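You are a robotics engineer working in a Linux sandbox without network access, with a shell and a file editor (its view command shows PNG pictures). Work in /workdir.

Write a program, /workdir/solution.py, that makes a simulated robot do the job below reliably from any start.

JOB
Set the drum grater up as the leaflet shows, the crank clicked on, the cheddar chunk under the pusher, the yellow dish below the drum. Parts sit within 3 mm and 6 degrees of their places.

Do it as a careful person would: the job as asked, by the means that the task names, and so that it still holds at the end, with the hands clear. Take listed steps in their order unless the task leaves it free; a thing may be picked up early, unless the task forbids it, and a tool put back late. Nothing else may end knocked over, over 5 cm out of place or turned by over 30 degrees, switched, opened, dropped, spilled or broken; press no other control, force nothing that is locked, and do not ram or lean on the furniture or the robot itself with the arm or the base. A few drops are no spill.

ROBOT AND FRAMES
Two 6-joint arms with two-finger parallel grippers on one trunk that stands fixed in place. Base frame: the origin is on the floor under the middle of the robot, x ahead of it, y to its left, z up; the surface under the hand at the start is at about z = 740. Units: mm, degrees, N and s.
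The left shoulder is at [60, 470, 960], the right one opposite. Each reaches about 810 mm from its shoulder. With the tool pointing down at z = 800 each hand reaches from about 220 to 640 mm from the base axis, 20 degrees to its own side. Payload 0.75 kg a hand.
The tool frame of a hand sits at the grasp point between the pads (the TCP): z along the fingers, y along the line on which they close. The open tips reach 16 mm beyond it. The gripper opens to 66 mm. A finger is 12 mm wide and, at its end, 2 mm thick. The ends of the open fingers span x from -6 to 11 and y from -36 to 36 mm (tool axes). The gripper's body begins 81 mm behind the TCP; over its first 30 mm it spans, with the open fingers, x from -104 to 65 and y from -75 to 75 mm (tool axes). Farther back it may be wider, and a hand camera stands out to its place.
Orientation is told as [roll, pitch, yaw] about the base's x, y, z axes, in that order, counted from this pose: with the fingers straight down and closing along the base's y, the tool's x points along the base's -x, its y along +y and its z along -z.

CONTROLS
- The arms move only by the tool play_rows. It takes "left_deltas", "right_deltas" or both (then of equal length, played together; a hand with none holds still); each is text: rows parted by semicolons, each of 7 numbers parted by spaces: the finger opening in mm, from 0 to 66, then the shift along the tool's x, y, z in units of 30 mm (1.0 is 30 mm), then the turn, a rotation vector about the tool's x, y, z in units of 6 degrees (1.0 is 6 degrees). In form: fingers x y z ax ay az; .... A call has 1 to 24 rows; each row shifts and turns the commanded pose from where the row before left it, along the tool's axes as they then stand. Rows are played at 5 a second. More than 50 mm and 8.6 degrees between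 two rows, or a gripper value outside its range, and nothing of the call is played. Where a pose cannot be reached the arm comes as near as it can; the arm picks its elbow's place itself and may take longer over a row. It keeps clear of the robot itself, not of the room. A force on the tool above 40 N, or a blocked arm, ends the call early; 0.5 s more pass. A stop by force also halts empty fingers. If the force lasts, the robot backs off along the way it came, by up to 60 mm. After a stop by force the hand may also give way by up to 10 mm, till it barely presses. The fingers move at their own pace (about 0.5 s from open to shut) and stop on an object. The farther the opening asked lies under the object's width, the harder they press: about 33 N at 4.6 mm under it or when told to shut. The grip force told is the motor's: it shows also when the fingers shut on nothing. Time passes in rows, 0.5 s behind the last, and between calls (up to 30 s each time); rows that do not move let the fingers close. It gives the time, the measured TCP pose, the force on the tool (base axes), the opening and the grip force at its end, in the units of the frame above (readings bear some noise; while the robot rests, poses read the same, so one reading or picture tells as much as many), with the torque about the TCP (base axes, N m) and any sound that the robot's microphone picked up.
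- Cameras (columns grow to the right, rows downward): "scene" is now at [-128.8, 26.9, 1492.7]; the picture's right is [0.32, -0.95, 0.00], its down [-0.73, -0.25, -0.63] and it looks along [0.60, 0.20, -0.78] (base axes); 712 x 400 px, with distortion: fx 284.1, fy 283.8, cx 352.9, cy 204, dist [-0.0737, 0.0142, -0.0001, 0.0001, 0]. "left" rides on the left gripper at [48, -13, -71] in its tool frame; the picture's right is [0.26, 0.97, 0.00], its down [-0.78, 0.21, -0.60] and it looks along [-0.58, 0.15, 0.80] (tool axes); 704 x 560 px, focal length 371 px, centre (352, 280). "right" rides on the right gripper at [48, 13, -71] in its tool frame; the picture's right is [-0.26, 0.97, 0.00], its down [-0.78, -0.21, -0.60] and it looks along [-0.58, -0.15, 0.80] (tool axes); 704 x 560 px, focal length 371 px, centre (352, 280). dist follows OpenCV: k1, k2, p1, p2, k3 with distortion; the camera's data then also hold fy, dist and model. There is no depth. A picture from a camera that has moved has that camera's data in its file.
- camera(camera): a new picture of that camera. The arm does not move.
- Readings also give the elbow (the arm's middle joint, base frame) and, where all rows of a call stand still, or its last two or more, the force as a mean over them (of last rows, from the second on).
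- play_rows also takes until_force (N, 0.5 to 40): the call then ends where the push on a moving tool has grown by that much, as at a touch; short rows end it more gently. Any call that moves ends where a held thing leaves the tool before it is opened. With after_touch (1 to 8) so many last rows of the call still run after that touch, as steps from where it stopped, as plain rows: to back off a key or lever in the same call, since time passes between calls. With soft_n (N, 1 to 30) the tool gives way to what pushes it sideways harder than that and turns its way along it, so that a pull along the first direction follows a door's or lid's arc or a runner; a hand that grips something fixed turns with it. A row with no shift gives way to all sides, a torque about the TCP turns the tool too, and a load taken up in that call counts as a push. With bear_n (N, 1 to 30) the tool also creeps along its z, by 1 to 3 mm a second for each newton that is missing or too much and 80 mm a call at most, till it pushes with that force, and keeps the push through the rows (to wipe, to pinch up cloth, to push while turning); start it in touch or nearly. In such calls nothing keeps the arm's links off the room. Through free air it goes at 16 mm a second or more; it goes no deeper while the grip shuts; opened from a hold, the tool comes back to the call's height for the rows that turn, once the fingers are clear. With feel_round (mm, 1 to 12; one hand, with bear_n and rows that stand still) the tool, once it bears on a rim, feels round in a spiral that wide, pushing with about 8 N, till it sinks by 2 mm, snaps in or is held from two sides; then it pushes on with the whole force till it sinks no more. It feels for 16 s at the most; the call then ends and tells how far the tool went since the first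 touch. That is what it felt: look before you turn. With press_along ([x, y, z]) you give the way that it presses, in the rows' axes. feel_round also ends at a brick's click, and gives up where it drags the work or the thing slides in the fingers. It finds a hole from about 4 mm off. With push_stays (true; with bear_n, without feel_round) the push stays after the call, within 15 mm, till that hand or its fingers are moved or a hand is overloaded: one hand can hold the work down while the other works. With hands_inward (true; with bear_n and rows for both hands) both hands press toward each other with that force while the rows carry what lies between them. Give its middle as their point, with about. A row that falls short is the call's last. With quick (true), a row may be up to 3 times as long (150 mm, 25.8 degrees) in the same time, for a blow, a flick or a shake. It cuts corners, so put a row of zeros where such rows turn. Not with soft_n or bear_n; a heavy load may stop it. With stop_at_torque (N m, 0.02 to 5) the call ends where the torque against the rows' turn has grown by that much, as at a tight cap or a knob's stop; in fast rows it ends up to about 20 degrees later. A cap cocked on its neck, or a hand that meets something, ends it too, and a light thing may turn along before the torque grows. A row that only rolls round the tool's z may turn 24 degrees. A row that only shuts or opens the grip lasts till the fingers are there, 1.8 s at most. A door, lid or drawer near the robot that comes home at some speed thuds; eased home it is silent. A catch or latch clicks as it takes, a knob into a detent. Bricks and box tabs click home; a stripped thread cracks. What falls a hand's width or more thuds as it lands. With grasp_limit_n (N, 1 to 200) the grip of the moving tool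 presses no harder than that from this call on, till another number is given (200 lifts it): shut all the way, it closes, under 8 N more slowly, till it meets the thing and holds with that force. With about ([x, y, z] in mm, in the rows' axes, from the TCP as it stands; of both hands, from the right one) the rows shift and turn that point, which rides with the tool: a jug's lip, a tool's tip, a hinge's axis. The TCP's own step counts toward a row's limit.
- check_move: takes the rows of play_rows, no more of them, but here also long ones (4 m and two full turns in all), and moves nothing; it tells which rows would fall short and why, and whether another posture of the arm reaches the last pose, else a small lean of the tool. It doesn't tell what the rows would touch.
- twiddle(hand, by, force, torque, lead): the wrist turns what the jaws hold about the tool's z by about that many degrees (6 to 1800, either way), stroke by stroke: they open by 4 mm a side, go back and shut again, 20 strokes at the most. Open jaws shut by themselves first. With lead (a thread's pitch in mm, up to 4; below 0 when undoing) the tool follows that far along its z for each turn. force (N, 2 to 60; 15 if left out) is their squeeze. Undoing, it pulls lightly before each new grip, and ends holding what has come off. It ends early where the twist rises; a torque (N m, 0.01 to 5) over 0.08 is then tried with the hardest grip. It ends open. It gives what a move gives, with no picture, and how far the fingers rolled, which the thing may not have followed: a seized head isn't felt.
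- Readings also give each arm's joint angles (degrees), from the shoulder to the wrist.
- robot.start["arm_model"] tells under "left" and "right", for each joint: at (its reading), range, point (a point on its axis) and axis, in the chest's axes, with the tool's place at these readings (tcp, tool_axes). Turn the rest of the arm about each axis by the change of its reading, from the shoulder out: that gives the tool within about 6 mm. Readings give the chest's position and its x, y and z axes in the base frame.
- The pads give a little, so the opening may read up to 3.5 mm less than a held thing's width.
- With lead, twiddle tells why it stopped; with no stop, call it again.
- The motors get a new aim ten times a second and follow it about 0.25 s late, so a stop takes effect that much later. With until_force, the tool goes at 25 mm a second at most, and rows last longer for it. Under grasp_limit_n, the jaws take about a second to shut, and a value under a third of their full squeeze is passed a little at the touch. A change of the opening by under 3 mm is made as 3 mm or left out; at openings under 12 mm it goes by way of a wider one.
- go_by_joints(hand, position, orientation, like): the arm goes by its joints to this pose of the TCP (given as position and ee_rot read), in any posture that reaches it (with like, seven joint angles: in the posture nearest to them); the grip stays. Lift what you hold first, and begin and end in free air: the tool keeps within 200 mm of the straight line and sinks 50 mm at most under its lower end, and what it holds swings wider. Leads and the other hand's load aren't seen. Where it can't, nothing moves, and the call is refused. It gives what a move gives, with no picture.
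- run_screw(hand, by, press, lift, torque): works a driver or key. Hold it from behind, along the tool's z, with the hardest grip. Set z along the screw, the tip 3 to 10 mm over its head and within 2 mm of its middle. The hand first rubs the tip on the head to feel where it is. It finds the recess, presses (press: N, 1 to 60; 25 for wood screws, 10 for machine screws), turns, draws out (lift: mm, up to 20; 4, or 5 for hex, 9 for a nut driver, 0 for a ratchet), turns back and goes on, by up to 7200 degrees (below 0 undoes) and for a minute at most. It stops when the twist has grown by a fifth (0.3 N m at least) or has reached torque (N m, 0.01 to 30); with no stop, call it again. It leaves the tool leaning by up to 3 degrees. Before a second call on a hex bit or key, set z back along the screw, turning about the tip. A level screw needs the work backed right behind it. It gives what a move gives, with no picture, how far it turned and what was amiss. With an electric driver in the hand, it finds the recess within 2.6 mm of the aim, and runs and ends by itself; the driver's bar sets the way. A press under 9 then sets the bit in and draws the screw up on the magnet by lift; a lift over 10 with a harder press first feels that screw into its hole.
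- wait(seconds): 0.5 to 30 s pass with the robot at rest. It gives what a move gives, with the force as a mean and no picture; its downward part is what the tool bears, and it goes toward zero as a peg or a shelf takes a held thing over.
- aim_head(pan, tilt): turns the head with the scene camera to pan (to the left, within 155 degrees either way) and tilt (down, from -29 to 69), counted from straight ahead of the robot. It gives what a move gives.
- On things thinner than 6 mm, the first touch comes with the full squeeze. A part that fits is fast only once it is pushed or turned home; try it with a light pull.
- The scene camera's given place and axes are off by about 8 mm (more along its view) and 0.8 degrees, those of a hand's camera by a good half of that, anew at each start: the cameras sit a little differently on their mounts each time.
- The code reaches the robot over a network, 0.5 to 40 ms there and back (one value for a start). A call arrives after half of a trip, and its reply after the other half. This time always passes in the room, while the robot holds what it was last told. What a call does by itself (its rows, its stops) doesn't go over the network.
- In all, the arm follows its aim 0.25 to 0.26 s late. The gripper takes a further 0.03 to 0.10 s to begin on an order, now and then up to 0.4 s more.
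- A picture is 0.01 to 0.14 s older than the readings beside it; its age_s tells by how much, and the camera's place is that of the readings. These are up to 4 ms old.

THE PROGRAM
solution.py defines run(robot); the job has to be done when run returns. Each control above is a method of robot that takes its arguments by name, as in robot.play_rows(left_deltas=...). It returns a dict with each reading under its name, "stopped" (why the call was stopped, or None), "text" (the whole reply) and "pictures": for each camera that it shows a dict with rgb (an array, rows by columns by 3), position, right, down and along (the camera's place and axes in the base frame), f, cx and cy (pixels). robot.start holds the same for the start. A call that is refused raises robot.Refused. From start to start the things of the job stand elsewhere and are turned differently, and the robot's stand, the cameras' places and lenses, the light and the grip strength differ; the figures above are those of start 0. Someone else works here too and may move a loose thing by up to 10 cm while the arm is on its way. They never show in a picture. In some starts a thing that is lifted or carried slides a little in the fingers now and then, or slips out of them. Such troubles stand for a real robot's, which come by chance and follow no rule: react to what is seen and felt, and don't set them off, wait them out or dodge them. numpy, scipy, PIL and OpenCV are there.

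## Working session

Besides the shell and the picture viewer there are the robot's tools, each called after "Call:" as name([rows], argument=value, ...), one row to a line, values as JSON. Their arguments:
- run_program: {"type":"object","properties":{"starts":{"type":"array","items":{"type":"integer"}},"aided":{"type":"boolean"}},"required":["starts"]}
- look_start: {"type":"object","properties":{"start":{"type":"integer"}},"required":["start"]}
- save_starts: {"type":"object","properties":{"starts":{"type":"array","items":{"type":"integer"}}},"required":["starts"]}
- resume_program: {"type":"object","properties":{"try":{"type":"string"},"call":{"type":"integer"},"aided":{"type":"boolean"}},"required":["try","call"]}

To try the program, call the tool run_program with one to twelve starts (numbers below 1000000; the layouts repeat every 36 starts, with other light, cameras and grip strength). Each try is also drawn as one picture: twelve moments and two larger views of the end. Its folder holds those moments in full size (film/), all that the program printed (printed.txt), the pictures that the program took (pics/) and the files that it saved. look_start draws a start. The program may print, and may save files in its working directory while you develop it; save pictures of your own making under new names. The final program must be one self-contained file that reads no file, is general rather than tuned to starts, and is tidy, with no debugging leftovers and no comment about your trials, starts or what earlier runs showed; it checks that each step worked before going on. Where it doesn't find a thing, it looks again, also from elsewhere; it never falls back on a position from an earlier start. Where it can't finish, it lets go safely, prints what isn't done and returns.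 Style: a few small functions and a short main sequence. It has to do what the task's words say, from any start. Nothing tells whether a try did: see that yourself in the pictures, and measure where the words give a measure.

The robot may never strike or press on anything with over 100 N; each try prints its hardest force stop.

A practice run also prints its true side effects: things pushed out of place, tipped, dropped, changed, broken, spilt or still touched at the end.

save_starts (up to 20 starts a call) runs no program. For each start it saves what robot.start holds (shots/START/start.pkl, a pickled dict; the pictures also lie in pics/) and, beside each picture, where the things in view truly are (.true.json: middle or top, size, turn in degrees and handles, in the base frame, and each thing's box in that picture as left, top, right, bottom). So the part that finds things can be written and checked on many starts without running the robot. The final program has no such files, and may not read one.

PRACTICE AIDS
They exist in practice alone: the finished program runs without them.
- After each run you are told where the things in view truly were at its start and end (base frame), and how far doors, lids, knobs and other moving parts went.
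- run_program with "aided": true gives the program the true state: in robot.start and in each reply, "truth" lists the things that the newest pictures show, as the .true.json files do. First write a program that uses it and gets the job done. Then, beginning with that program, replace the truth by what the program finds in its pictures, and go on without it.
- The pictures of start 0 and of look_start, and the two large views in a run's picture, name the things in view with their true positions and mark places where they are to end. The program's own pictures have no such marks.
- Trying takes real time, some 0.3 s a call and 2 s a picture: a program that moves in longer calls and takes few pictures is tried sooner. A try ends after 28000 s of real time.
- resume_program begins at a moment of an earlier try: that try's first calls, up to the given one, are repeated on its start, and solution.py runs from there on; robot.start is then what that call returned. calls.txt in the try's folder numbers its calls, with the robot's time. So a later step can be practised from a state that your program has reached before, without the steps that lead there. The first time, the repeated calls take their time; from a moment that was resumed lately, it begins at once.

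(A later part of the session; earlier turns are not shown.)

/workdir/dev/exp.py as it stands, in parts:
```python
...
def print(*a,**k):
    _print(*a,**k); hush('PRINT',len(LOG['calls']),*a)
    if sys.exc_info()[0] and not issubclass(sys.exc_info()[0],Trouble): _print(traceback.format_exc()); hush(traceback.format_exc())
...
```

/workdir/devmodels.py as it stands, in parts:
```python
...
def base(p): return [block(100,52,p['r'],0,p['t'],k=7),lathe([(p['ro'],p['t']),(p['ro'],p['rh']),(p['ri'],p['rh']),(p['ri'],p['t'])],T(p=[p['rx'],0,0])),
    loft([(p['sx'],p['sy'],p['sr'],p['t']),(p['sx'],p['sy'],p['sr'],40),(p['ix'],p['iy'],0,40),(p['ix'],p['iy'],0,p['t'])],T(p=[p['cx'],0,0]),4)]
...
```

Call:
run_program(starts=[361,363,365,368,371,374,377,380,383,386,389,392])

```text
start 361: the program ran to its end; ended at 1038 s after 470 calls; force stops 0; side effects: none; picture: runs/064_start361/film.png
truly, at the start (base frame, mm): grater base middle [549.0, -22.0, 760.0], turned -84.0 degrees; grater column middle [354.0, 157.0, 777.0], turned -64.0 degrees; grater housing middle [558.0, 200.0, 790.0], turned -60.0 degrees; shredding drum middle [406.0, -11.0, 795.0], turned -11.0 degrees; cheddar chunk middle [355.0, -172.0, 761.0], turned -59.0 degrees; feed chute middle [520.0, -180.0, 770.0], turned 23.0 degrees; food pusher middle [319.0, -77.0, 773.0], turned 166.0 degrees; yellow dish middle [382.0, 304.0, 761.0], turned -5.0 degrees; grater crank middle [617.0, -220.0, 752.0], turned 111.0 degrees; cinnamon tin middle [485.0, 320.0, 748.0], turned 0.0 degrees; yellow mailer right inner wall middle [440.0, 427.0, 741.0], turned to 0.0 degrees (shut 90.0, open 0.0)
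truly, at the end (base frame, mm): grater base middle [549.0, -22.0, 760.0], turned -84.0 degrees; grater column middle [553.0, -61.0, 793.0], turned -85.0 degrees; grater housing middle [553.0, -61.0, 861.0], turned -85.0 degrees; shredding drum middle [553.0, -62.0, 865.0], turned -179.0 degrees; cheddar chunk middle [553.0, -62.0, 914.0], turned -85.0 degrees; feed chute middle [553.0, -62.0, 930.0], turned -85.0 degrees; food pusher middle [552.0, -63.0, 968.0], turned 95.0 degrees; yellow dish middle [545.0, 27.0, 778.0], turned -170.0 degrees; grater crank middle [559.0, -125.0, 831.0], turned 12.0 degrees; yellow mailer right inner wall middle [440.0, 427.0, 741.0], turned to 0.0 degrees (shut 90.0, open 0.0); cinnamon tin middle [485.0, 320.0, 748.0], turned 0.0 degrees; yellow mailer right wall top middle [440.0, 459.0, 741.0], turned to 0.0 degrees (shut 90.0, open 0.0); yellow mailer right outer wall middle [440.0, 492.0, 741.0], turned to -0.0 degrees (shut 90.0, open 0.0); yellow mailer right front ear middle [358.0, 502.0, 741.0], turned to -0.0 degrees (shut 90.0, open 0.0); yellow mailer right back ear middle [522.0, 502.0, 741.0], turned to 0.0 degrees (shut 90.0, open 0.0); yellow mailer front wall middle [357.0, 610.0, 741.0], turned to 0.0 degrees (shut 90.0, open 0.0)
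truly, parts that move: yellow mailer right inner wall turns from 90 (shut) to 0 (open) degrees: 0 at the start, 0 to 0 on the way, 0 at the end; yellow mailer right wall top turns from 90 (shut) to 0 (open) degrees: 0 at the start, 0 to 0 on the way, 0 at the end; yellow mailer right outer wall turns from 90 (shut) to 0 (open) degrees: -0 at the start, -0 to -0 on the way, -0 at the end; yellow mailer right front ear turns from 90 (shut) to 0 (open) degrees: -0 at the start, -0 to -0 on the way, -0 at the end; yellow mailer right back ear turns from 90 (shut) to 0 (open) degrees: 0 at the start, 0 to 0 on the way, 0 at the end; yellow mailer front wall turns from 90 (shut) to 0 (open) degrees: 0 at the start, 0 to 0 on the way, 0 at the end; yellow mailer right lid wing turns from 90 (shut) to 0 (open) degrees: 0 at the start, 0 to 0 on the way, 0 at the end
Looking again: the chute is not where it was.

start 363: the program ran to its end; ended at 961 s after 454 calls; force stops 0; side effects: none; picture: runs/064_start363/film.png
truly, at the start (base frame, mm): grater base middle [505.0, 86.0, 760.0], turned -74.0 degrees; grater column middle [622.0, 83.0, 777.0], turned -174.0 degrees; grater housing middle [601.0, 368.0, 790.0], turned 155.0 degrees; shredding drum middle [534.0, 271.0, 795.0], turned 73.0 degrees; cheddar chunk middle [454.0, 255.0, 761.0], turned -23.0 degrees; feed chute middle [346.0, -47.0, 770.0], turned -128.0 degrees; food pusher middle [356.0, -136.0, 773.0], turned 134.0 degrees; yellow dish middle [349.0, 222.0, 761.0], turned -21.0 degrees; grater crank middle [476.0, -125.0, 752.0], turned 85.0 degrees; cinnamon tin middle [485.0, 420.0, 748.0], turned 0.0 degrees; yellow mailer right inner wall middle [441.0, 527.0,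 741.0], turned to 0.0 degrees (shut 90.0, open 0.0); yellow mailer right wall top middle [441.0, 559.0, 741.0], turned to 0.0 degrees (shut 90.0, open 0.0); yellow mailer right outer wall middle [441.0, 592.0, 741.0], turned to -0.0 degrees (shut 90.0, open 0.0); yellow mailer right back ear middle [523.0, 601.0, 741.0], turned to 0.0 degrees (shut 90.0, open 0.0); yellow mailer right front ear middle [358.0, 601.0, 741.0], turned to -0.0 degrees (shut 90.0, open 0.0); leaflet middle [780.0, 106.0, 873.0], turned -88.0 degrees
truly, at the end (base frame, mm): grater base middle [505.0, 93.0, 760.0], turned -85.0 degrees; grater column middle [509.0, 54.0, 793.0], turned 95.0 degrees; grater housing middle [509.0, 54.0, 861.0], turned -85.0 degrees; shredding drum middle [509.0, 55.0, 865.0], turned -174.0 degrees; cheddar chunk middle [510.0, 55.0, 914.0], turned 95.0 degrees; feed chute middle [509.0, 54.0, 930.0], turned -85.0 degrees; food pusher middle [510.0, 54.0, 968.0], turned 95.0 degrees; yellow dish middle [501.0, 143.0, 777.0], turned -149.0 degrees; grater crank middle [515.0, -9.0, 831.0], turned -178.0 degrees; cinnamon tin middle [485.0, 420.0, 748.0], turned 0.0 degrees; yellow mailer right inner wall middle [441.0, 527.0, 741.0], turned to 0.0 degrees (shut 90.0, open 0.0); yellow mailer right wall top middle [441.0, 559.0, 741.0], turned to 0.0 degrees (shut 90.0, open 0.0); yellow mailer right outer wall middle [441.0, 592.0, 741.0], turned to -0.0 degrees (shut 90.0, open 0.0); yellow mailer right front ear middle [358.0, 601.0, 741.0], turned to -0.0 degrees (shut 90.0, open 0.0); yellow mailer right back ear middle [523.0, 601.0, 741.0], turned to 0.0 degrees (shut 90.0, open 0.0)
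truly, parts that move: yellow mailer right inner wall turns from 90 (shut) to 0 (open) degrees: 0 at the start, 0 to 0 on the way, 0 at the end; yellow mailer right wall top turns from 90 (shut) to 0 (open) degrees: 0 at the start, 0 to 0 on the way, 0 at the end; yellow mailer right outer wall turns from 90 (shut) to 0 (open) degrees: -0 at the start, -0 to -0 on the way, -0 at the end; yellow mailer right back ear turns from 90 (shut) to 0 (open) degrees: 0 at the start, 0 to 0 on the way, 0 at the end; yellow mailer right front ear turns from 90 (shut) to 0 (open) degrees: -0 at the start, -0 to -0 on the way, -0 at the end; yellow mailer right lid wing turns from 90 (shut) to 0 (open) degrees: 0 at the start, 0 to 0 on the way, 0 at the end

start 365: the program ran to its end; ended at 1354 s after 618 calls; force stops 0; side effects: none; picture: runs/064_start365/film.png
truly, at the start (base frame, mm): grater base middle [574.0, -43.0, 760.0], turned -115.0 degrees; grater column middle [363.0, -133.0, 777.0], turned -36.0 degrees; grater housing middle [608.0, 133.0, 790.0], turned 73.0 degrees; shredding drum middle [436.0, 241.0, 795.0], turned 61.0 degrees; cheddar chunk middle [364.0, 133.0, 761.0], turned -41.0 degrees; feed chute middle [321.0, -199.0, 770.0], turned 173.0 degrees; food pusher middle [539.0, -226.0, 773.0], turned -41.0 degrees; yellow dish middle [410.0, -15.0, 761.0], turned 3.0 degrees; grater crank middle [435.0, -223.0, 752.0], turned 80.0 degrees
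truly, at the end (base frame, mm): grater base middle [574.0, -43.0, 760.0], turned -115.0 degrees; grater column middle [557.0, -79.0, 793.0], turned 65.0 degrees; grater housing middle [557.0, -79.0, 861.0], turned -114.0 degrees; shredding drum middle [557.0, -79.0, 865.0], turned -24.0 degrees; cheddar chunk middle [558.0, -77.0, 914.0], turned 65.0 degrees; feed chute middle [558.0, -79.0, 930.0], turned 65.0 degrees; food pusher middle [557.0, -78.0, 968.0], turned -115.0 degrees; yellow dish middle [595.0, 1.0, 777.0], turned 32.0 degrees; grater crank middle [531.0, -137.0, 831.0], turned -16.0 degrees; yellow mailer right inner wall middle [441.0, 427.0, 741.0], turned to 0.0 degrees (shut 90.0, open 0.0); cinnamon tin middle [485.0, 320.0, 748.0], turned 0.0 degrees; yellow mailer right wall top middle [441.0, 459.0, 741.0], turned to 0.0 degrees (shut 90.0, open 0.0); yellow mailer right outer wall middle [441.0, 492.0, 741.0], turned to -0.0 degrees (shut 90.0, open 0.0); yellow mailer right front ear middle [358.0, 501.0, 741.0], turned to -0.0 degrees (shut 90.0, open 0.0); yellow mailer right back ear middle [523.0, 501.0, 741.0], turned to 0.0 degrees (shut 90.0, open 0.0); yellow mailer middle [441.0, 610.0, 741.0], turned -90.0 degrees
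truly, parts that move: yellow mailer right inner wall turns from 90 (shut) to 0 (open) degrees: 0 at the start, 0 to 0 on the way, 0 at the end; yellow mailer right wall top turns from 90 (shut) to 0 (open) degrees: 0 at the start, 0 to 0 on the way, 0 at the end; yellow mailer right outer wall turns from 90 (shut) to 0 (open) degrees: -0 at the start, -0 to -0 on the way, -0 at the end; yellow mailer right front ear turns from 90 (shut) to 0 (open) degrees: -0 at the start, -0 to -0 on the way, -0 at the end; yellow mailer right back ear turns from 90 (shut) to 0 (open) degrees: 0 at the start, 0 to 0 on the way, 0 at the end; yellow mailer front wall turns from 90 (shut) to 0 (open) degrees: 0 at the start, 0 to 0 on the way, 0 at the end; yellow mailer right lid wing turns from 90 (shut) to 0 (open) degrees: 0 at the start, 0 to 0 on the way, 0 at the end
Looking again: stopped in row 10 (left hand): the held thing left the tool; the commanded pose is now the measured one.
Looking again: the crank slid in the fingers.
Looking again: stopped in row 16 (left hand): the held thing left the tool; the commanded pose is now the measured one.

start 368: the program ran to its end; ended at 1160 s after 507 calls; force stops 0; side effects: none; picture: runs/064_start368/film.png
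truly, at the start (base frame, mm): grater base middle [566.0, 7.0, 760.0], turned -78.0 degrees; grater column middle [428.0, -53.0, 777.0], turned -177.0 degrees; grater housing middle [584.0, 281.0, 790.0], turned 104.0 degrees; shredding drum middle [399.0, 319.0, 795.0], turned 163.0 degrees; cheddar chunk middle [554.0, 181.0, 761.0], turned 103.0 degrees; feed chute middle [376.0, -116.0, 770.0], turned -88.0 degrees; food pusher middle [619.0, -152.0, 773.0], turned 143.0 degrees; yellow dish middle [382.0, 124.0, 761.0], turned -91.0 degrees; grater crank middle [478.0, -217.0, 752.0], turned -22.0 degrees; cinnamon tin middle [485.0, 370.0, 748.0], turned 0.0 degrees
truly, at the end (base frame, mm): grater base middle [549.0, 10.0, 760.0], turned -79.0 degrees; grater column middle [557.0, -29.0, 793.0], turned 101.0 degrees; grater housing middle [557.0, -29.0, 861.0], turned -79.0 degrees; shredding drum middle [557.0, -28.0, 865.0], turned -169.0 degrees; cheddar chunk middle [558.0, -30.0, 914.0], turned 100.0 degrees; feed chute middle [557.0, -28.0, 930.0], turned -79.0 degrees; food pusher middle [558.0, -28.0, 968.0], turned -79.0 degrees; yellow dish middle [540.0, 59.0, 778.0], turned 10.0 degrees; grater crank middle [570.0, -91.0, 831.0], turned 12.0 degrees; cinnamon tin middle [485.0, 370.0, 748.0], turned 0.0 degrees; yellow mailer right inner wall middle [441.0, 477.0, 741.0], turned to 0.0 degrees (shut 90.0, open 0.0); yellow mailer right wall top middle [441.0, 509.0, 741.0], turned to 0.0 degrees (shut 90.0, open 0.0); yellow mailer right outer wall middle [441.0, 542.0, 741.0], turned to -0.0 degrees (shut 90.0, open 0.0); yellow mailer right front ear middle [358.0, 551.0, 741.0], turned to -0.0 degrees (shut 90.0, open 0.0); yellow mailer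 right back ear middle [523.0, 551.0, 741.0], turned to 0.0 degrees (shut 90.0, open 0.0); yellow mailer right lid wing middle [606.0, 561.0, 741.0], turned to 0.0 degrees (shut 90.0, open 0.0)
truly, parts that move: yellow mailer right inner wall turns from 90 (shut) to 0 (open) degrees: 0 at the start, 0 to 0 on the way, 0 at the end; yellow mailer right wall top turns from 90 (shut) to 0 (open) degrees: 0 at the start, 0 to 0 on the way, 0 at the end; yellow mailer right outer wall turns from 90 (shut) to 0 (open) degrees: -0 at the start, -0 to -0 on the way, -0 at the end; yellow mailer right front ear turns from 90 (shut) to 0 (open) degrees: -0 at the start, -0 to -0 on the way, -0 at the end; yellow mailer right back ear turns from 90 (shut) to 0 (open) degrees: 0 at the start, 0 to 0 on the way, 0 at the end; yellow mailer right lid wing turns from 90 (shut) to 0 (open) degrees: 0 at the start, 0 to 0 on the way, 0 at the end; yellow mailer front wall turns from 90 (shut) to 0 (open) degrees: 0 at the start, 0 to 0 on the way, 0 at the end; yellow mailer lid turns from 90 (shut) to 0 (open) degrees: -0 at the start, -0 to -0 on the way, -0 at the end
Looking again: stopped in row 4 (left hand): the held thing left the tool; the commanded pose is now the measured one.
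Looking again: the chute is not where it was.

start 371: the program ran to its end; ended at 1028 s after 468 calls; force stops 0; side effects: none; picture: runs/064_start371/film.png
truly, at the start (base frame, mm): grater base middle [492.0, 114.0, 760.0], turned -89.0 degrees; grater column middle [375.0, -106.0, 777.0], turned 43.0 degrees; grater housing middle [447.0, 312.0, 790.0], turned -140.0 degrees; shredding drum middle [360.0, 192.0, 795.0], turned -122.0 degrees; cheddar chunk middle [397.0, -11.0, 761.0], turned 103.0 degrees; feed chute middle [303.0, -29.0, 770.0], turned -79.0 degrees; food pusher middle [310.0, 78.0, 773.0], turned -45.0 degrees; yellow dish middle [306.0, 326.0, 761.0], turned 84.0 degrees; grater crank middle [458.0, -107.0, 752.0], turned -85.0 degrees; cinnamon tin middle [435.0, 420.0, 748.0], turned 0.0 degrees
truly, at the end (base frame, mm): grater base middle [492.0, 114.0, 760.0], turned -89.0 degrees; grater column middle [493.0, 74.0, 793.0], turned 91.0 degrees; grater housing middle [494.0, 73.0, 861.0], turned -89.0 degrees; shredding drum middle [494.0, 74.0, 865.0], turned -179.0 degrees; cheddar chunk middle [493.0, 73.0, 914.0], turned 90.0 degrees; feed chute middle [494.0, 73.0, 930.0], turned -89.0 degrees; food pusher middle [493.0, 72.0, 968.0], turned 91.0 degrees; yellow dish middle [492.0, 164.0, 777.0], turned 176.0 degrees; grater crank middle [493.0, 10.0, 831.0], turned 178.0 degrees; cinnamon tin middle [435.0, 420.0, 748.0], turned 0.0 degrees; yellow mailer right inner wall middle [390.0, 527.0, 741.0], turned to 0.0 degrees (shut 90.0, open 0.0); yellow mailer right wall top middle [390.0, 559.0, 741.0], turned to 0.0 degrees (shut 90.0, open 0.0); yellow mailer right outer wall middle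 [390.0, 592.0, 741.0], turned to -0.0 degrees (shut 90.0, open 0.0); yellow mailer right back ear middle [472.0, 602.0, 741.0], turned to 0.0 degrees (shut 90.0, open 0.0); yellow mailer right front ear middle [308.0, 601.0, 741.0], turned to -0.0 degrees (shut 90.0, open 0.0); yellow mailer right lid wing middle [556.0, 612.0, 741.0], turned to 0.0 degrees (shut 90.0, open 0.0)
truly, parts that move: yellow mailer right inner wall turns from 90 (shut) to 0 (open) degrees: 0 at the start, 0 to 0 on the way, 0 at the end; yellow mailer right wall top turns from 90 (shut) to 0 (open) degrees: 0 at the start, 0 to 0 on the way, 0 at the end; yellow mailer right outer wall turns from 90 (shut) to 0 (open) degrees: -0 at the start, -0 to -0 on the way, -0 at the end; yellow mailer right back ear turns from 90 (shut) to 0 (open) degrees: 0 at the start, 0 to 0 on the way, 0 at the end; yellow mailer right front ear turns from 90 (shut) to 0 (open) degrees: -0 at the start, -0 to -0 on the way, -0 at the end; yellow mailer right lid wing turns from 90 (shut) to 0 (open) degrees: 0 at the start, 0 to 0 on the way, 0 at the end
Looking again: the cheddar is not where it was.

start 374: the program ran to its end; ended at 1249 s after 570 calls; force stops 0; side effects: none; picture: runs/064_start374/film.png
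truly, at the start (base frame, mm): grater base middle [485.0, -87.0, 760.0], turned -110.0 degrees; grater column middle [294.0, -74.0, 777.0], turned -83.0 degrees; grater housing middle [464.0, 152.0, 790.0], turned -114.0 degrees; shredding drum middle [656.0, 181.0, 795.0], turned -155.0 degrees; cheddar chunk middle [355.0, -51.0, 761.0], turned -56.0 degrees; feed chute middle [344.0, -152.0, 770.0], turned -113.0 degrees; food pusher middle [333.0, -273.0, 773.0], turned 105.0 degrees; yellow dish middle [303.0, 164.0, 761.0], turned -119.0 degrees; grater crank middle [493.0, -255.0, 752.0], turned 20.0 degrees; leaflet middle [692.0, -115.0, 873.0], turned -93.0 degrees; cinnamon tin middle [435.0, 270.0, 748.0], turned 0.0 degrees
truly, at the end (base frame, mm): grater base middle [486.0, -86.0, 760.0], turned -109.0 degrees; grater column middle [473.0, -124.0, 793.0], turned -109.0 degrees; grater housing middle [473.0, -123.0, 861.0], turned -109.0 degrees; shredding drum middle [473.0, -123.0, 865.0], turned -29.0 degrees; cheddar chunk middle [474.0, -122.0, 914.0], turned 71.0 degrees; feed chute middle [472.0, -124.0, 930.0], turned -109.0 degrees; food pusher middle [472.0, -124.0, 968.0], turned -109.0 degrees; yellow dish middle [503.0, -40.0, 777.0], turned 94.0 degrees; grater crank middle [452.0, -183.0, 831.0], turned -14.0 degrees; yellow mailer right inner wall middle [391.0, 377.0, 741.0], turned to 0.0 degrees (shut 90.0, open 0.0); yellow mailer right wall top middle [391.0, 409.0, 741.0], turned to 0.0 degrees (shut 90.0, open 0.0); yellow mailer right outer wall middle [391.0, 442.0, 741.0], turned to -0.0 degrees (shut 90.0, open 0.0); cinnamon tin middle [435.0, 270.0, 748.0], turned 0.0 degrees; yellow mailer right back ear middle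 [473.0, 451.0, 741.0], turned to 0.0 degrees (shut 90.0, open 0.0); yellow mailer right front ear middle [308.0, 451.0, 741.0], turned to -0.0 degrees (shut 90.0, open 0.0); yellow mailer right lid wing middle [556.0, 461.0, 741.0], turned to 0.0 degrees (shut 90.0, open 0.0)
truly, parts that move: yellow mailer right inner wall turns from 90 (shut) to 0 (open) degrees: 0 at the start, 0 to 0 on the way, 0 at the end; yellow mailer right wall top turns from 90 (shut) to 0 (open) degrees: 0 at the start, 0 to 0 on the way, 0 at the end; yellow mailer right outer wall turns from 90 (shut) to 0 (open) degrees: -0 at the start, -0 to -0 on the way, -0 at the end; yellow mailer right back ear turns from 90 (shut) to 0 (open) degrees: 0 at the start, 0 to 0 on the way, 0 at the end; yellow mailer right front ear turns from 90 (shut) to 0 (open) degrees: -0 at the start, -0 to -0 on the way, -0 at the end; yellow mailer right lid wing turns from 90 (shut) to 0 (open) degrees: 0 at the start, 0 to 0 on the way, 0 at the end; yellow mailer front wall turns from 90 (shut) to 0 (open) degrees: 0 at the start, 0 to 0 on the way, 0 at the end; yellow mailer lid turns from 90 (shut) to 0 (open) degrees: -0 at the start, -0 to -0 on the way, -0 at the end
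Looking again: the crank did not click.

start 377: the program ran to its end; ended at 1107 s after 508 calls; force stops 0; side effects: none; picture: runs/064_start377/film.png
truly, at the start (base frame, mm): grater base middle [520.0, 38.0, 760.0], turned -80.0 degrees; grater column middle [647.0, 80.0, 777.0], turned 131.0 degrees; grater housing middle [592.0, 279.0, 790.0], turned -100.0 degrees; shredding drum middle [414.0, 231.0, 795.0], turned 6.0 degrees; cheddar chunk middle [604.0, 182.0, 761.0], turned 166.0 degrees; feed chute middle [352.0, -158.0, 770.0], turned 70.0 degrees; food pusher middle [548.0, -148.0, 773.0], turned 38.0 degrees; yellow dish middle [368.0, 106.0, 761.0], turned 125.0 degrees; grater crank middle [336.0, -6.0, 752.0], turned -163.0 degrees; cinnamon tin middle [485.0, 420.0, 748.0], turned 0.0 degrees
truly, at the end (base frame, mm): grater base middle [520.0, 38.0, 760.0], turned -80.0 degrees; grater column middle [527.0, -2.0, 793.0], turned 100.0 degrees; grater housing middle [527.0, -2.0, 861.0], turned -79.0 degrees; shredding drum middle [527.0, -1.0, 865.0], turned 15.0 degrees; cheddar chunk middle [527.0, -1.0, 914.0], turned 101.0 degrees; feed chute middle [527.0, -2.0, 930.0], turned 101.0 degrees; food pusher middle [528.0, -3.0, 968.0], turned 101.0 degrees; yellow dish middle [512.0, 86.0, 777.0], turned -154.0 degrees; grater crank middle [539.0, -63.0, 831.0], turned 37.0 degrees; cinnamon tin middle [485.0, 420.0, 748.0], turned 0.0 degrees; yellow mailer right inner wall middle [440.0, 527.0, 741.0], turned to 0.0 degrees (shut 90.0, open 0.0); yellow mailer right wall top middle [440.0, 559.0, 741.0], turned to 0.0 degrees (shut 90.0, open 0.0); yellow mailer right outer wall middle [440.0, 592.0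, 741.0], turned to -0.0 degrees (shut 90.0, open 0.0); yellow mailer right front ear middle [358.0, 602.0, 741.0], turned to -0.0 degrees (shut 90.0, open 0.0); yellow mailer right back ear middle [522.0, 602.0, 741.0], turned to 0.0 degrees (shut 90.0, open 0.0); yellow mailer right lid wing middle [606.0, 612.0, 741.0], turned to 0.0 degrees (shut 90.0, open 0.0)
truly, parts that move: yellow mailer right inner wall turns from 90 (shut) to 0 (open) degrees: 0 at the start, 0 to 0 on the way, 0 at the end; yellow mailer right wall top turns from 90 (shut) to 0 (open) degrees: 0 at the start, 0 to 0 on the way, 0 at the end; yellow mailer right outer wall turns from 90 (shut) to 0 (open) degrees: -0 at the start, -0 to -0 on the way, -0 at the end; yellow mailer right front ear turns from 90 (shut) to 0 (open) degrees: -0 at the start, -0 to -0 on the way, -0 at the end; yellow mailer right back ear turns from 90 (shut) to 0 (open) degrees: 0 at the start, 0 to 0 on the way, 0 at the end; yellow mailer right lid wing turns from 90 (shut) to 0 (open) degrees: 0 at the start, 0 to 0 on the way, 0 at the end
Looking again: cannot make out the housing.
Looking again: the drum slid in the fingers.

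start 380: the program ran to its end; ended at 1007 s after 492 calls; force stops 0; side effects: none; picture: runs/064_start380/film.png
truly, at the start (base frame, mm): grater base middle [461.0, 9.0, 760.0], turned -2.0 degrees; grater column middle [575.0, 287.0, 777.0], turned -109.0 degrees; grater housing middle [567.0, 182.0, 790.0], turned -102.0 degrees; shredding drum middle [392.0, 193.0, 795.0], turned 171.0 degrees; cheddar chunk middle [302.0, 238.0, 761.0], turned 139.0 degrees; feed chute middle [302.0, -132.0, 770.0], turned -56.0 degrees; food pusher middle [420.0, -170.0, 773.0], turned -100.0 degrees; yellow dish middle [280.0, 52.0, 761.0], turned 31.0 degrees; grater crank middle [538.0, -161.0, 752.0], turned -86.0 degrees; cinnamon tin middle [435.0, 370.0, 748.0], turned 0.0 degrees; yellow mailer right inner wall middle [391.0, 477.0, 741.0], turned to 0.0 degrees (shut 90.0, open 0.0); leaflet middle [744.0, -13.0, 873.0], turned -87.0 degrees; yellow mailer right wall top middle [391.0, 509.0, 741.0], turned to 0.0 degrees (shut 90.0, open 0.0)
truly, at the end (base frame, mm): grater base middle [445.0, 11.0, 760.0], turned 75.0 degrees; grater column middle [456.0, 49.0, 793.0], turned -105.0 degrees; grater housing middle [456.0, 49.0, 861.0], turned 75.0 degrees; shredding drum middle [456.0, 50.0, 865.0], turned -15.0 degrees; cheddar chunk middle [455.0, 50.0, 913.0], turned 75.0 degrees; feed chute middle [456.0, 49.0, 930.0], turned -105.0 degrees; food pusher middle [454.0, 50.0, 967.0], turned -105.0 degrees; yellow dish middle [433.0, -38.0, 777.0], turned 147.0 degrees; grater crank middle [471.0, 112.0, 831.0], turned 166.0 degrees; cinnamon tin middle [435.0, 370.0, 748.0], turned 0.0 degrees; yellow mailer right inner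 wall middle [391.0, 477.0, 741.0], turned to 0.0 degrees (shut 90.0, open 0.0); yellow mailer right wall top middle [391.0, 509.0, 741.0], turned to 0.0 degrees (shut 90.0, open 0.0); yellow mailer right outer wall middle [391.0, 542.0, 741.0], turned to -0.0 degrees (shut 90.0, open 0.0); yellow mailer right back ear middle [473.0, 551.0, 741.0], turned to 0.0 degrees (shut 90.0, open 0.0); yellow mailer right front ear middle [308.0, 551.0, 741.0], turned to -0.0 degrees (shut 90.0, open 0.0); yellow mailer right lid wing middle [556.0, 561.0, 741.0], turned to 0.0 degrees (shut 90.0, open 0.0)
truly, parts that move: yellow mailer right inner wall turns from 90 (shut) to 0 (open) degrees: 0 at the start, 0 to 0 on the way, 0 at the end; yellow mailer right wall top turns from 90 (shut) to 0 (open) degrees: 0 at the start, 0 to 0 on the way, 0 at the end; yellow mailer right outer wall turns from 90 (shut) to 0 (open) degrees: -0 at the start, -0 to -0 on the way, -0 at the end; yellow mailer right back ear turns from 90 (shut) to 0 (open) degrees: 0 at the start, 0 to 0 on the way, 0 at the end; yellow mailer right front ear turns from 90 (shut) to 0 (open) degrees: -0 at the start, -0 to -0 on the way, -0 at the end; yellow mailer right lid wing turns from 90 (shut) to 0 (open) degrees: 0 at the start, 0 to 0 on the way, 0 at the end; yellow mailer front wall turns from 90 (shut) to 0 (open) degrees: 0 at the start, 0 to 0 on the way, 0 at the end

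start 383: the program ran to its end; ended at 841 s after 389 calls; force stops 0; side effects: none; picture: runs/064_start383/film.png
truly, at the start (base frame, mm): grater base middle [474.0, -38.0, 760.0], turned 91.0 degrees; grater column middle [333.0, -87.0, 777.0], turned -33.0 degrees; grater housing middle [519.0, 167.0, 790.0], turned -139.0 degrees; shredding drum middle [373.0, 195.0, 795.0], turned 154.0 degrees; cheddar chunk middle [400.0, -173.0, 761.0], turned 10.0 degrees; feed chute middle [488.0, -272.0, 770.0], turned 166.0 degrees; food pusher middle [309.0, -303.0, 773.0], turned -72.0 degrees; yellow dish middle [310.0, 58.0, 761.0], turned -79.0 degrees; grater crank middle [302.0, -193.0, 752.0], turned 12.0 degrees; cinnamon tin middle [385.0, 270.0, 748.0], turned 0.0 degrees; leaflet middle [709.0, -31.0, 873.0], turned -86.0 degrees; yellow mailer right inner wall middle [340.0, 377.0, 741.0], turned to 0.0 degrees (shut 90.0, open 0.0)
truly, at the end (base frame, mm): grater base middle [474.0, -38.0, 760.0], turned 91.0 degrees; grater column middle [473.0, 2.0, 793.0], turned -89.0 degrees; grater housing middle [473.0, 3.0, 861.0], turned 92.0 degrees; shredding drum middle [473.0, 3.0, 865.0], turned 44.0 degrees; cheddar chunk middle [473.0, 2.0, 914.0], turned -88.0 degrees; feed chute middle [474.0, 3.0, 930.0], turned 92.0 degrees; food pusher middle [472.0, 4.0, 968.0], turned -88.0 degrees; yellow dish middle [474.0, -87.0, 777.0], turned -88.0 degrees; grater crank middle [473.0, 67.0, 831.0], turned 0.0 degrees; yellow mailer right inner wall middle [340.0, 377.0, 741.0], turned to 0.0 degrees (shut 90.0, open 0.0); yellow mailer right wall top middle [340.0, 409.0, 741.0], turned to 0.0 degrees (shut 90.0, open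 0.0); yellow mailer right back ear middle [422.0, 452.0, 741.0], turned to 0.0 degrees (shut 90.0, open 0.0); yellow mailer right outer wall middle [340.0, 442.0, 741.0], turned to -0.0 degrees (shut 90.0, open 0.0); cinnamon tin middle [385.0, 270.0, 748.0], turned 0.0 degrees; yellow mailer right lid wing middle [506.0, 462.0, 741.0], turned to 0.0 degrees (shut 90.0, open 0.0); yellow mailer right front ear middle [258.0, 451.0, 741.0], turned to -0.0 degrees (shut 90.0, open 0.0)
truly, parts that move: yellow mailer right inner wall turns from 90 (shut) to 0 (open) degrees: 0 at the start, 0 to 0 on the way, 0 at the end; yellow mailer right wall top turns from 90 (shut) to 0 (open) degrees: 0 at the start, 0 to 0 on the way, 0 at the end; yellow mailer right back ear turns from 90 (shut) to 0 (open) degrees: 0 at the start, 0 to 0 on the way, 0 at the end; yellow mailer right outer wall turns from 90 (shut) to 0 (open) degrees: -0 at the start, -0 to -0 on the way, -0 at the end; yellow mailer right lid wing turns from 90 (shut) to 0 (open) degrees: 0 at the start, 0 to 0 on the way, 0 at the end; yellow mailer right front ear turns from 90 (shut) to 0 (open) degrees: -0 at the start, -0 to -0 on the way, -0 at the end; yellow mailer front wall turns from 90 (shut) to 0 (open) degrees: 0 at the start, 0 to 0 on the way, 0 at the end; yellow mailer lid turns from 90 (shut) to 0 (open) degrees: -0 at the start, -0 to -0 on the way, -0 at the end

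start 386: the program ran to its end; ended at 1238 s after 538 calls; force stops 0; side effects: none; picture: runs/064_start386/film.png
truly, at the start (base frame, mm): grater base middle [472.0, 69.0, 760.0], turned 133.0 degrees; grater column middle [304.0, -220.0, 777.0], turned 149.0 degrees; grater housing middle [523.0, 255.0, 790.0], turned 78.0 degrees; shredding drum middle [420.0, 244.0, 795.0], turned 14.0 degrees; cheddar chunk middle [401.0, -93.0, 761.0], turned 34.0 degrees; feed chute middle [311.0, 79.0, 770.0], turned -123.0 degrees; food pusher middle [307.0, -113.0, 773.0], turned -12.0 degrees; yellow dish middle [327.0, 246.0, 761.0], turned -90.0 degrees; grater crank middle [534.0, -142.0, 752.0], turned -120.0 degrees; cinnamon tin middle [435.0, 370.0, 748.0], turned 0.0 degrees; yellow mailer right inner wall middle [390.0, 477.0, 741.0], turned to 0.0 degrees (shut 90.0, open 0.0)
truly, at the end (base frame, mm): grater base middle [472.0, 69.0, 760.0], turned 133.0 degrees; grater column middle [444.0, 98.0, 793.0], turned -46.0 degrees; grater housing middle [445.0, 99.0, 861.0], turned 134.0 degrees; shredding drum middle [444.0, 99.0, 865.0], turned 44.0 degrees; cheddar chunk middle [445.0, 98.0, 914.0], turned -46.0 degrees; feed chute middle [445.0, 99.0, 930.0], turned 135.0 degrees; food pusher middle [445.0, 99.0, 968.0], turned -45.0 degrees; yellow dish middle [506.0, 33.0, 777.0], turned 107.0 degrees; grater crank middle [400.0, 144.0, 831.0], turned -127.0 degrees; cinnamon tin middle [435.0, 370.0, 748.0], turned 0.0 degrees; yellow mailer right inner wall middle [390.0, 477.0, 741.0], turned to 0.0 degrees (shut 90.0, open 0.0); yellow mailer right wall top middle [390.0, 509.0, 741.0], turned to 0.0 degrees (shut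 90.0, open 0.0); yellow mailer right outer wall middle [390.0, 542.0, 741.0], turned to -0.0 degrees (shut 90.0, open 0.0); yellow mailer right back ear middle [472.0, 552.0, 741.0], turned to 0.0 degrees (shut 90.0, open 0.0); yellow mailer right front ear middle [308.0, 551.0, 741.0], turned to -0.0 degrees (shut 90.0, open 0.0); yellow mailer right lid wing middle [556.0, 562.0, 741.0], turned to 0.0 degrees (shut 90.0, open 0.0)
truly, parts that move: yellow mailer right inner wall turns from 90 (shut) to 0 (open) degrees: 0 at the start, 0 to 0 on the way, 0 at the end; yellow mailer right wall top turns from 90 (shut) to 0 (open) degrees: 0 at the start, 0 to 0 on the way, 0 at the end; yellow mailer right outer wall turns from 90 (shut) to 0 (open) degrees: -0 at the start, -0 to -0 on the way, -0 at the end; yellow mailer right back ear turns from 90 (shut) to 0 (open) degrees: 0 at the start, 0 to 0 on the way, 0 at the end; yellow mailer right front ear turns from 90 (shut) to 0 (open) degrees: -0 at the start, -0 to -0 on the way, -0 at the end; yellow mailer right lid wing turns from 90 (shut) to 0 (open) degrees: 0 at the start, 0 to 0 on the way, 0 at the end; yellow mailer front wall turns from 90 (shut) to 0 (open) degrees: 0 at the start, 0 to 0 on the way, 0 at the end; yellow mailer lid turns from 90 (shut) to 0 (open) degrees: -0 at the start, -0 to -0 on the way, -0 at the end
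Looking again: cannot make out the housing.
Looking again: the cheddar has turned in the fingers.

start 389: the program ran to its end; ended at 1544 s after 630 calls; force stops 0; side effects: none; picture: runs/064_start389/film.png
truly, at the start (base frame, mm): grater base middle [522.0, -25.0, 760.0], turned 84.0 degrees; grater column middle [298.0, 336.0, 777.0], turned -168.0 degrees; grater housing middle [523.0, 154.0, 790.0], turned 7.0 degrees; shredding drum middle [455.0, 270.0, 795.0], turned -108.0 degrees; cheddar chunk middle [317.0, -8.0, 761.0], turned 177.0 degrees; feed chute middle [380.0, -94.0, 770.0], turned 23.0 degrees; food pusher middle [410.0, -181.0, 773.0], turned 171.0 degrees; yellow dish middle [355.0, 228.0, 761.0], turned -2.0 degrees; grater crank middle [512.0, -223.0, 752.0], turned 0.0 degrees; cinnamon tin middle [435.0, 370.0, 748.0], turned 0.0 degrees
truly, at the end (base frame, mm): grater base middle [522.0, -24.0, 760.0], turned 84.0 degrees; grater column middle [527.0, 16.0, 793.0], turned 84.0 degrees; grater housing middle [526.0, 16.0, 861.0], turned 84.0 degrees; shredding drum middle [526.0, 15.0, 865.0], turned 176.0 degrees; cheddar chunk middle [526.0, 15.0, 914.0], turned -96.0 degrees; feed chute middle [526.0, 16.0, 930.0], turned 83.0 degrees; food pusher middle [526.0, 15.0, 968.0], turned -97.0 degrees; yellow dish middle [516.0, -75.0, 777.0], turned 123.0 degrees; grater crank middle [532.0, 79.0, 831.0], turned 176.0 degrees; cinnamon tin middle [435.0, 370.0, 748.0], turned 0.0 degrees; yellow mailer right inner wall middle [391.0, 477.0, 741.0], turned to 0.0 degrees (shut 90.0, open 0.0); yellow mailer right wall top middle [391.0, 509.0, 741.0], turned to 0.0 degrees (shut 90.0, open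 0.0); yellow mailer right outer wall middle [391.0, 542.0, 741.0], turned to -0.0 degrees (shut 90.0, open 0.0); yellow mailer right back ear middle [473.0, 551.0, 741.0], turned to 0.0 degrees (shut 90.0, open 0.0); yellow mailer right front ear middle [308.0, 551.0, 741.0], turned to -0.0 degrees (shut 90.0, open 0.0); yellow mailer right lid wing middle [556.0, 561.0, 741.0], turned to 0.0 degrees (shut 90.0, open 0.0)
truly, parts that move: yellow mailer right inner wall turns from 90 (shut) to 0 (open) degrees: 0 at the start, 0 to 0 on the way, 0 at the end; yellow mailer right wall top turns from 90 (shut) to 0 (open) degrees: 0 at the start, 0 to 0 on the way, 0 at the end; yellow mailer right outer wall turns from 90 (shut) to 0 (open) degrees: -0 at the start, -0 to -0 on the way, -0 at the end; yellow mailer right back ear turns from 90 (shut) to 0 (open) degrees: 0 at the start, 0 to 0 on the way, 0 at the end; yellow mailer right front ear turns from 90 (shut) to 0 (open) degrees: -0 at the start, -0 to -0 on the way, -0 at the end; yellow mailer right lid wing turns from 90 (shut) to 0 (open) degrees: 0 at the start, 0 to 0 on the way, 0 at the end; yellow mailer front wall turns from 90 (shut) to 0 (open) degrees: 0 at the start, 0 to 0 on the way, 0 at the end; yellow mailer lid turns from 90 (shut) to 0 (open) degrees: -0 at the start, -0 to -0 on the way, -0 at the end
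Looking again: cannot find the cheddar.
Looking again: cannot find the housing and the cheddar.

start 392: the program ran to its end; ended at 977 s after 470 calls; force stops 0; side effects: none; picture: runs/064_start392/film.png
truly, at the start (base frame, mm): grater base middle [535.0, 120.0, 760.0], turned -91.0 degrees; grater column middle [383.0, -42.0, 777.0], turned 87.0 degrees; grater housing middle [608.0, 305.0, 790.0], turned 84.0 degrees; shredding drum middle [362.0, 177.0, 795.0], turned 156.0 degrees; cheddar chunk middle [439.0, 39.0, 761.0], turned -101.0 degrees; feed chute middle [367.0, -122.0, 770.0], turned 123.0 degrees; food pusher middle [540.0, -32.0, 773.0], turned -94.0 degrees; yellow dish middle [433.0, 301.0, 761.0], turned -155.0 degrees; grater crank middle [463.0, -95.0, 752.0], turned 129.0 degrees; cinnamon tin middle [485.0, 470.0, 748.0], turned 0.0 degrees; yellow mailer right inner wall middle [441.0, 577.0, 741.0], turned to 0.0 degrees (shut 90.0, open 0.0); yellow mailer right wall top middle [441.0, 609.0, 741.0], turned to 0.0 degrees (shut 90.0, open 0.0); leaflet middle [805.0, 82.0, 873.0], turned -87.0 degrees
truly, at the end (base frame, mm): grater base middle [535.0, 120.0, 760.0], turned -91.0 degrees; grater column middle [535.0, 80.0, 793.0], turned 89.0 degrees; grater housing middle [535.0, 80.0, 861.0], turned -91.0 degrees; shredding drum middle [535.0, 79.0, 865.0], turned 179.0 degrees; cheddar chunk middle [536.0, 78.0, 914.0], turned -91.0 degrees; feed chute middle [535.0, 79.0, 930.0], turned 89.0 degrees; food pusher middle [536.0, 78.0, 968.0], turned -91.0 degrees; yellow dish middle [535.0, 171.0, 777.0], turned -62.0 degrees; grater crank middle [533.0, 15.0, 831.0], turned 174.0 degrees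; cinnamon tin middle [485.0, 470.0, 748.0], turned 0.0 degrees; yellow mailer right inner wall middle [441.0, 577.0, 741.0], turned to 0.0 degrees (shut 90.0, open 0.0); yellow mailer right wall top middle [441.0, 609.0, 741.0], turned to 0.0 degrees (shut 90.0, open 0.0); yellow mailer right outer wall middle [441.0, 642.0, 741.0], turned to -0.0 degrees (shut 90.0, open 0.0); yellow mailer right front ear middle [358.0, 651.0, 741.0], turned to -0.0 degrees (shut 90.0, open 0.0); yellow mailer right back ear middle [523.0, 651.0, 741.0], turned to 0.0 degrees (shut 90.0, open 0.0)
truly, parts that move: yellow mailer right inner wall turns from 90 (shut) to 0 (open) degrees: 0 at the start, 0 to 0 on the way, 0 at the end; yellow mailer right wall top turns from 90 (shut) to 0 (open) degrees: 0 at the start, 0 to 0 on the way, 0 at the end; yellow mailer right outer wall turns from 90 (shut) to 0 (open) degrees: -0 at the start, -0 to -0 on the way, -0 at the end; yellow mailer right front ear turns from 90 (shut) to 0 (open) degrees: -0 at the start, -0 to -0 on the way, -0 at the end; yellow mailer right back ear turns from 90 (shut) to 0 (open) degrees: 0 at the start, 0 to 0 on the way, 0 at the end; yellow mailer right lid wing turns from 90 (shut) to 0 (open) degrees: 0 at the start, 0 to 0 on the way, 0 at the end
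```

```bash
cd /workdir && cat > meas.py <<'E'
import numpy as np,sys
def check(s,base,col,hou,dru,che,chu,pus,dish,cra):
    a=np.radians(base[3]); u=np.array([np.cos(a),np.sin(a)]); b=np.array(base[:2]); sock=b+40*u
    h=np.radians(hou[3]); v=np.array([np.cos(h),np.sin(h)])
    d=lambda p,xy,z: np.linalg.norm(np.r_[np.array(p[:2])-xy,p[2]-z])
    e=dict(col=d(col,sock,793),hou=d(hou,sock,861),dru=d(dru,sock,865),che=d(che,sock,914),chu=d(chu,sock,930),pus=d(pus,sock,968),dish=d(dish,b-50*u,777),cra=d(cra,np.array(hou[:2])+64*v,831))
    ang=max(abs((p[3]-base[3]+90)%180-90) for p in (col,che,chu,pus)); ang=max(ang,abs((hou[3]-base[3]+180)%360-180))
    k=max(e,key=e.get); print(s,f'worst {e[k]:.1f} mm ({k}), crank {e["cra"]:.1f}, turn {ang}')
if __name__=='__main__':
  for l in sys.stdin:
    s,*r=l.split(';'); check(s,*[list(map(int,x.split())) for x in r])
E
python3 meas.py <<'E'
361;549 -22 760 -84;553 -61 793 -85;553 -61 861 -85;553 -62 865;553 -62 914 -85;553 -62 930 -85;552 -63 968 95;545 27 778;559 -125 831
363;505 93 760 -85;509 54 793 95;509 54 861 -85;509 55 865;510 55 914 95;509 54 930 -85;510 54 968 95;501 143 777;515 -9 831
365;574 -43 760 -115;557 -79 793 65;557 -79 861 -114;557 -79 865;558 -77 914 65;558 -79 930 65;557 -78 968 -115;595 1 777;531 -137 831
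368;549 10 760 -79;557 -29 793 101;557 -29 861 -79;557 -28 865;558 -30 914 100;557 -28 930 -79;558 -28 968 -79;540 59 778;570 -91 831
371;492 114 760 -89;493 74 793 91;494 73 861 -89;494 74 865;493 73 914 90;494 73 930 -89;493 72 968 91;492 164 777;493 10 831
374;486 -86 760 -109;473 -124 793 -109;473 -123 861 -109;473 -123 865;474 -122 914 71;472 -124 930 -109;472 -124 968 -109;503 -40 777;452 -183 831
377;520 38 760 -80;527 -2 793 100;527 -2 861 -79;527 -1 865;527 -1 914 101;527 -2 930 101;528 -3 968 101;512 86 777;539 -63 831
380;445 11 760 75;456 49 793 -105;456 49 861 75;456 50 865;455 50 913 75;456 49 930 -105;454 50 967 -105;433 -38 777;471 112 831
383;474 -38 760 91;473 2 793 -89;473 3 861 92;473 3 865;473 2 914 -88;474 3 930 92;472 4 968 -88;474 -87 777;473 67 831
386;472 69 760 133;444 98 793 -46;445 99 861 134;444 99 865;445 98 914 -46;445 99 930 135;445 99 968 -45;506 33 777;400 144 831
389;522 -24 760 84;527 16 793 84;526 16 861 84;526 15 865;526 15 914 -96;526 16 930 83;526 15 968 -97;516 -75 777;532 79 831
392;535 120 760 -91;535 80 793 89;535 80 861 -91;535 79 865;536 78 914 -91;535 79 930 89;536 78 968 -91;535 171 777;533 15 831
E
python3 - <<'E'
import cv2,glob,numpy as np
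ims=[]
for r in sorted(glob.glob('runs/064_*')):
    f=sorted(glob.glob(r+'/pics/*_scene.png'),key=lambda f:int(f.split('/')[-1].split('_')[0]))[-1]
    im=cv2.resize(cv2.imread(f)[85:265,270:470],(300,270),interpolation=cv2.INTER_CUBIC); cv2.putText(im,r[-3:],(4,16),0,.6,(0,255,0),2); ims.append(im)
cv2.imwrite('v/a.png',np.vstack([np.hstack(ims[i:i+6]) for i in (0,6)]))
E
python3 - <<'E'
import glob
print(' '.join(f.split('/')[-1][:-4] for f in sorted(glob.glob('/workdir/runs/064_start389/pics/*.png'),key=lambda f:int(f.split('/')[-1].split('_')[0])))[:900])
E
```

```text
361 worst 1.7 mm (dish), crank 0.5, turn 1
363 worst 2.4 mm (che), crank 0.9, turn 0
365 worst 2.4 mm (che), crank 0.5, turn 1
368 worst 1.9 mm (pus), crank 1.1, turn 1
371 worst 2.3 mm (cra), crank 2.3, turn 1
374 worst 2.1 mm (che), crank 0.5, turn 0
377 worst 1.9 mm (pus), crank 1.8, turn 1
380 worst 2.0 mm (cra), crank 2.0, turn 0
383 worst 2.4 mm (pus), crank 2.2, turn 1
386 worst 1.2 mm (cra), crank 1.2, turn 2
389 worst 1.5 mm (dish), crank 0.9, turn 1
392 worst 2.6 mm (che), crank 1.3, turn 0
000_scene 000_left 000_right 005_scene 007_left 010_left 016_left 022_right 026_right 032_right 038_scene 040_left 043_left 048_left 054_right 056_right 061_right 067_scene 069_left 072_left 077_left 082_right 084_right 089_right 095_scene 097_left 099_left 104_left 109_right 112_right 117_right 122_scene 124_left 127_left 132_left 137_right 139_right 143_right 148_scene 150_left 152_left 157_left 161_right 164_right 169_right 174_scene 176_left 178_left 182_left 187_right 190_right 195_right 199_scene 201_left 203_left 207_left 213_right 215_right 219_right 224_left 226_left 231_left 233_left 237_right 238_left 248_left 251_right 252_left 256_left 259_left 261_left 263_left 265_left 270_left 272_left 277_left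 281_left 283_left 289_left 293_left 296_right 297_left 308_left 311_right 312_left 315_left 317_left 320_left 322_left 329_left 332_left 337_left 341_left 343_left 350_left 353_lef
```

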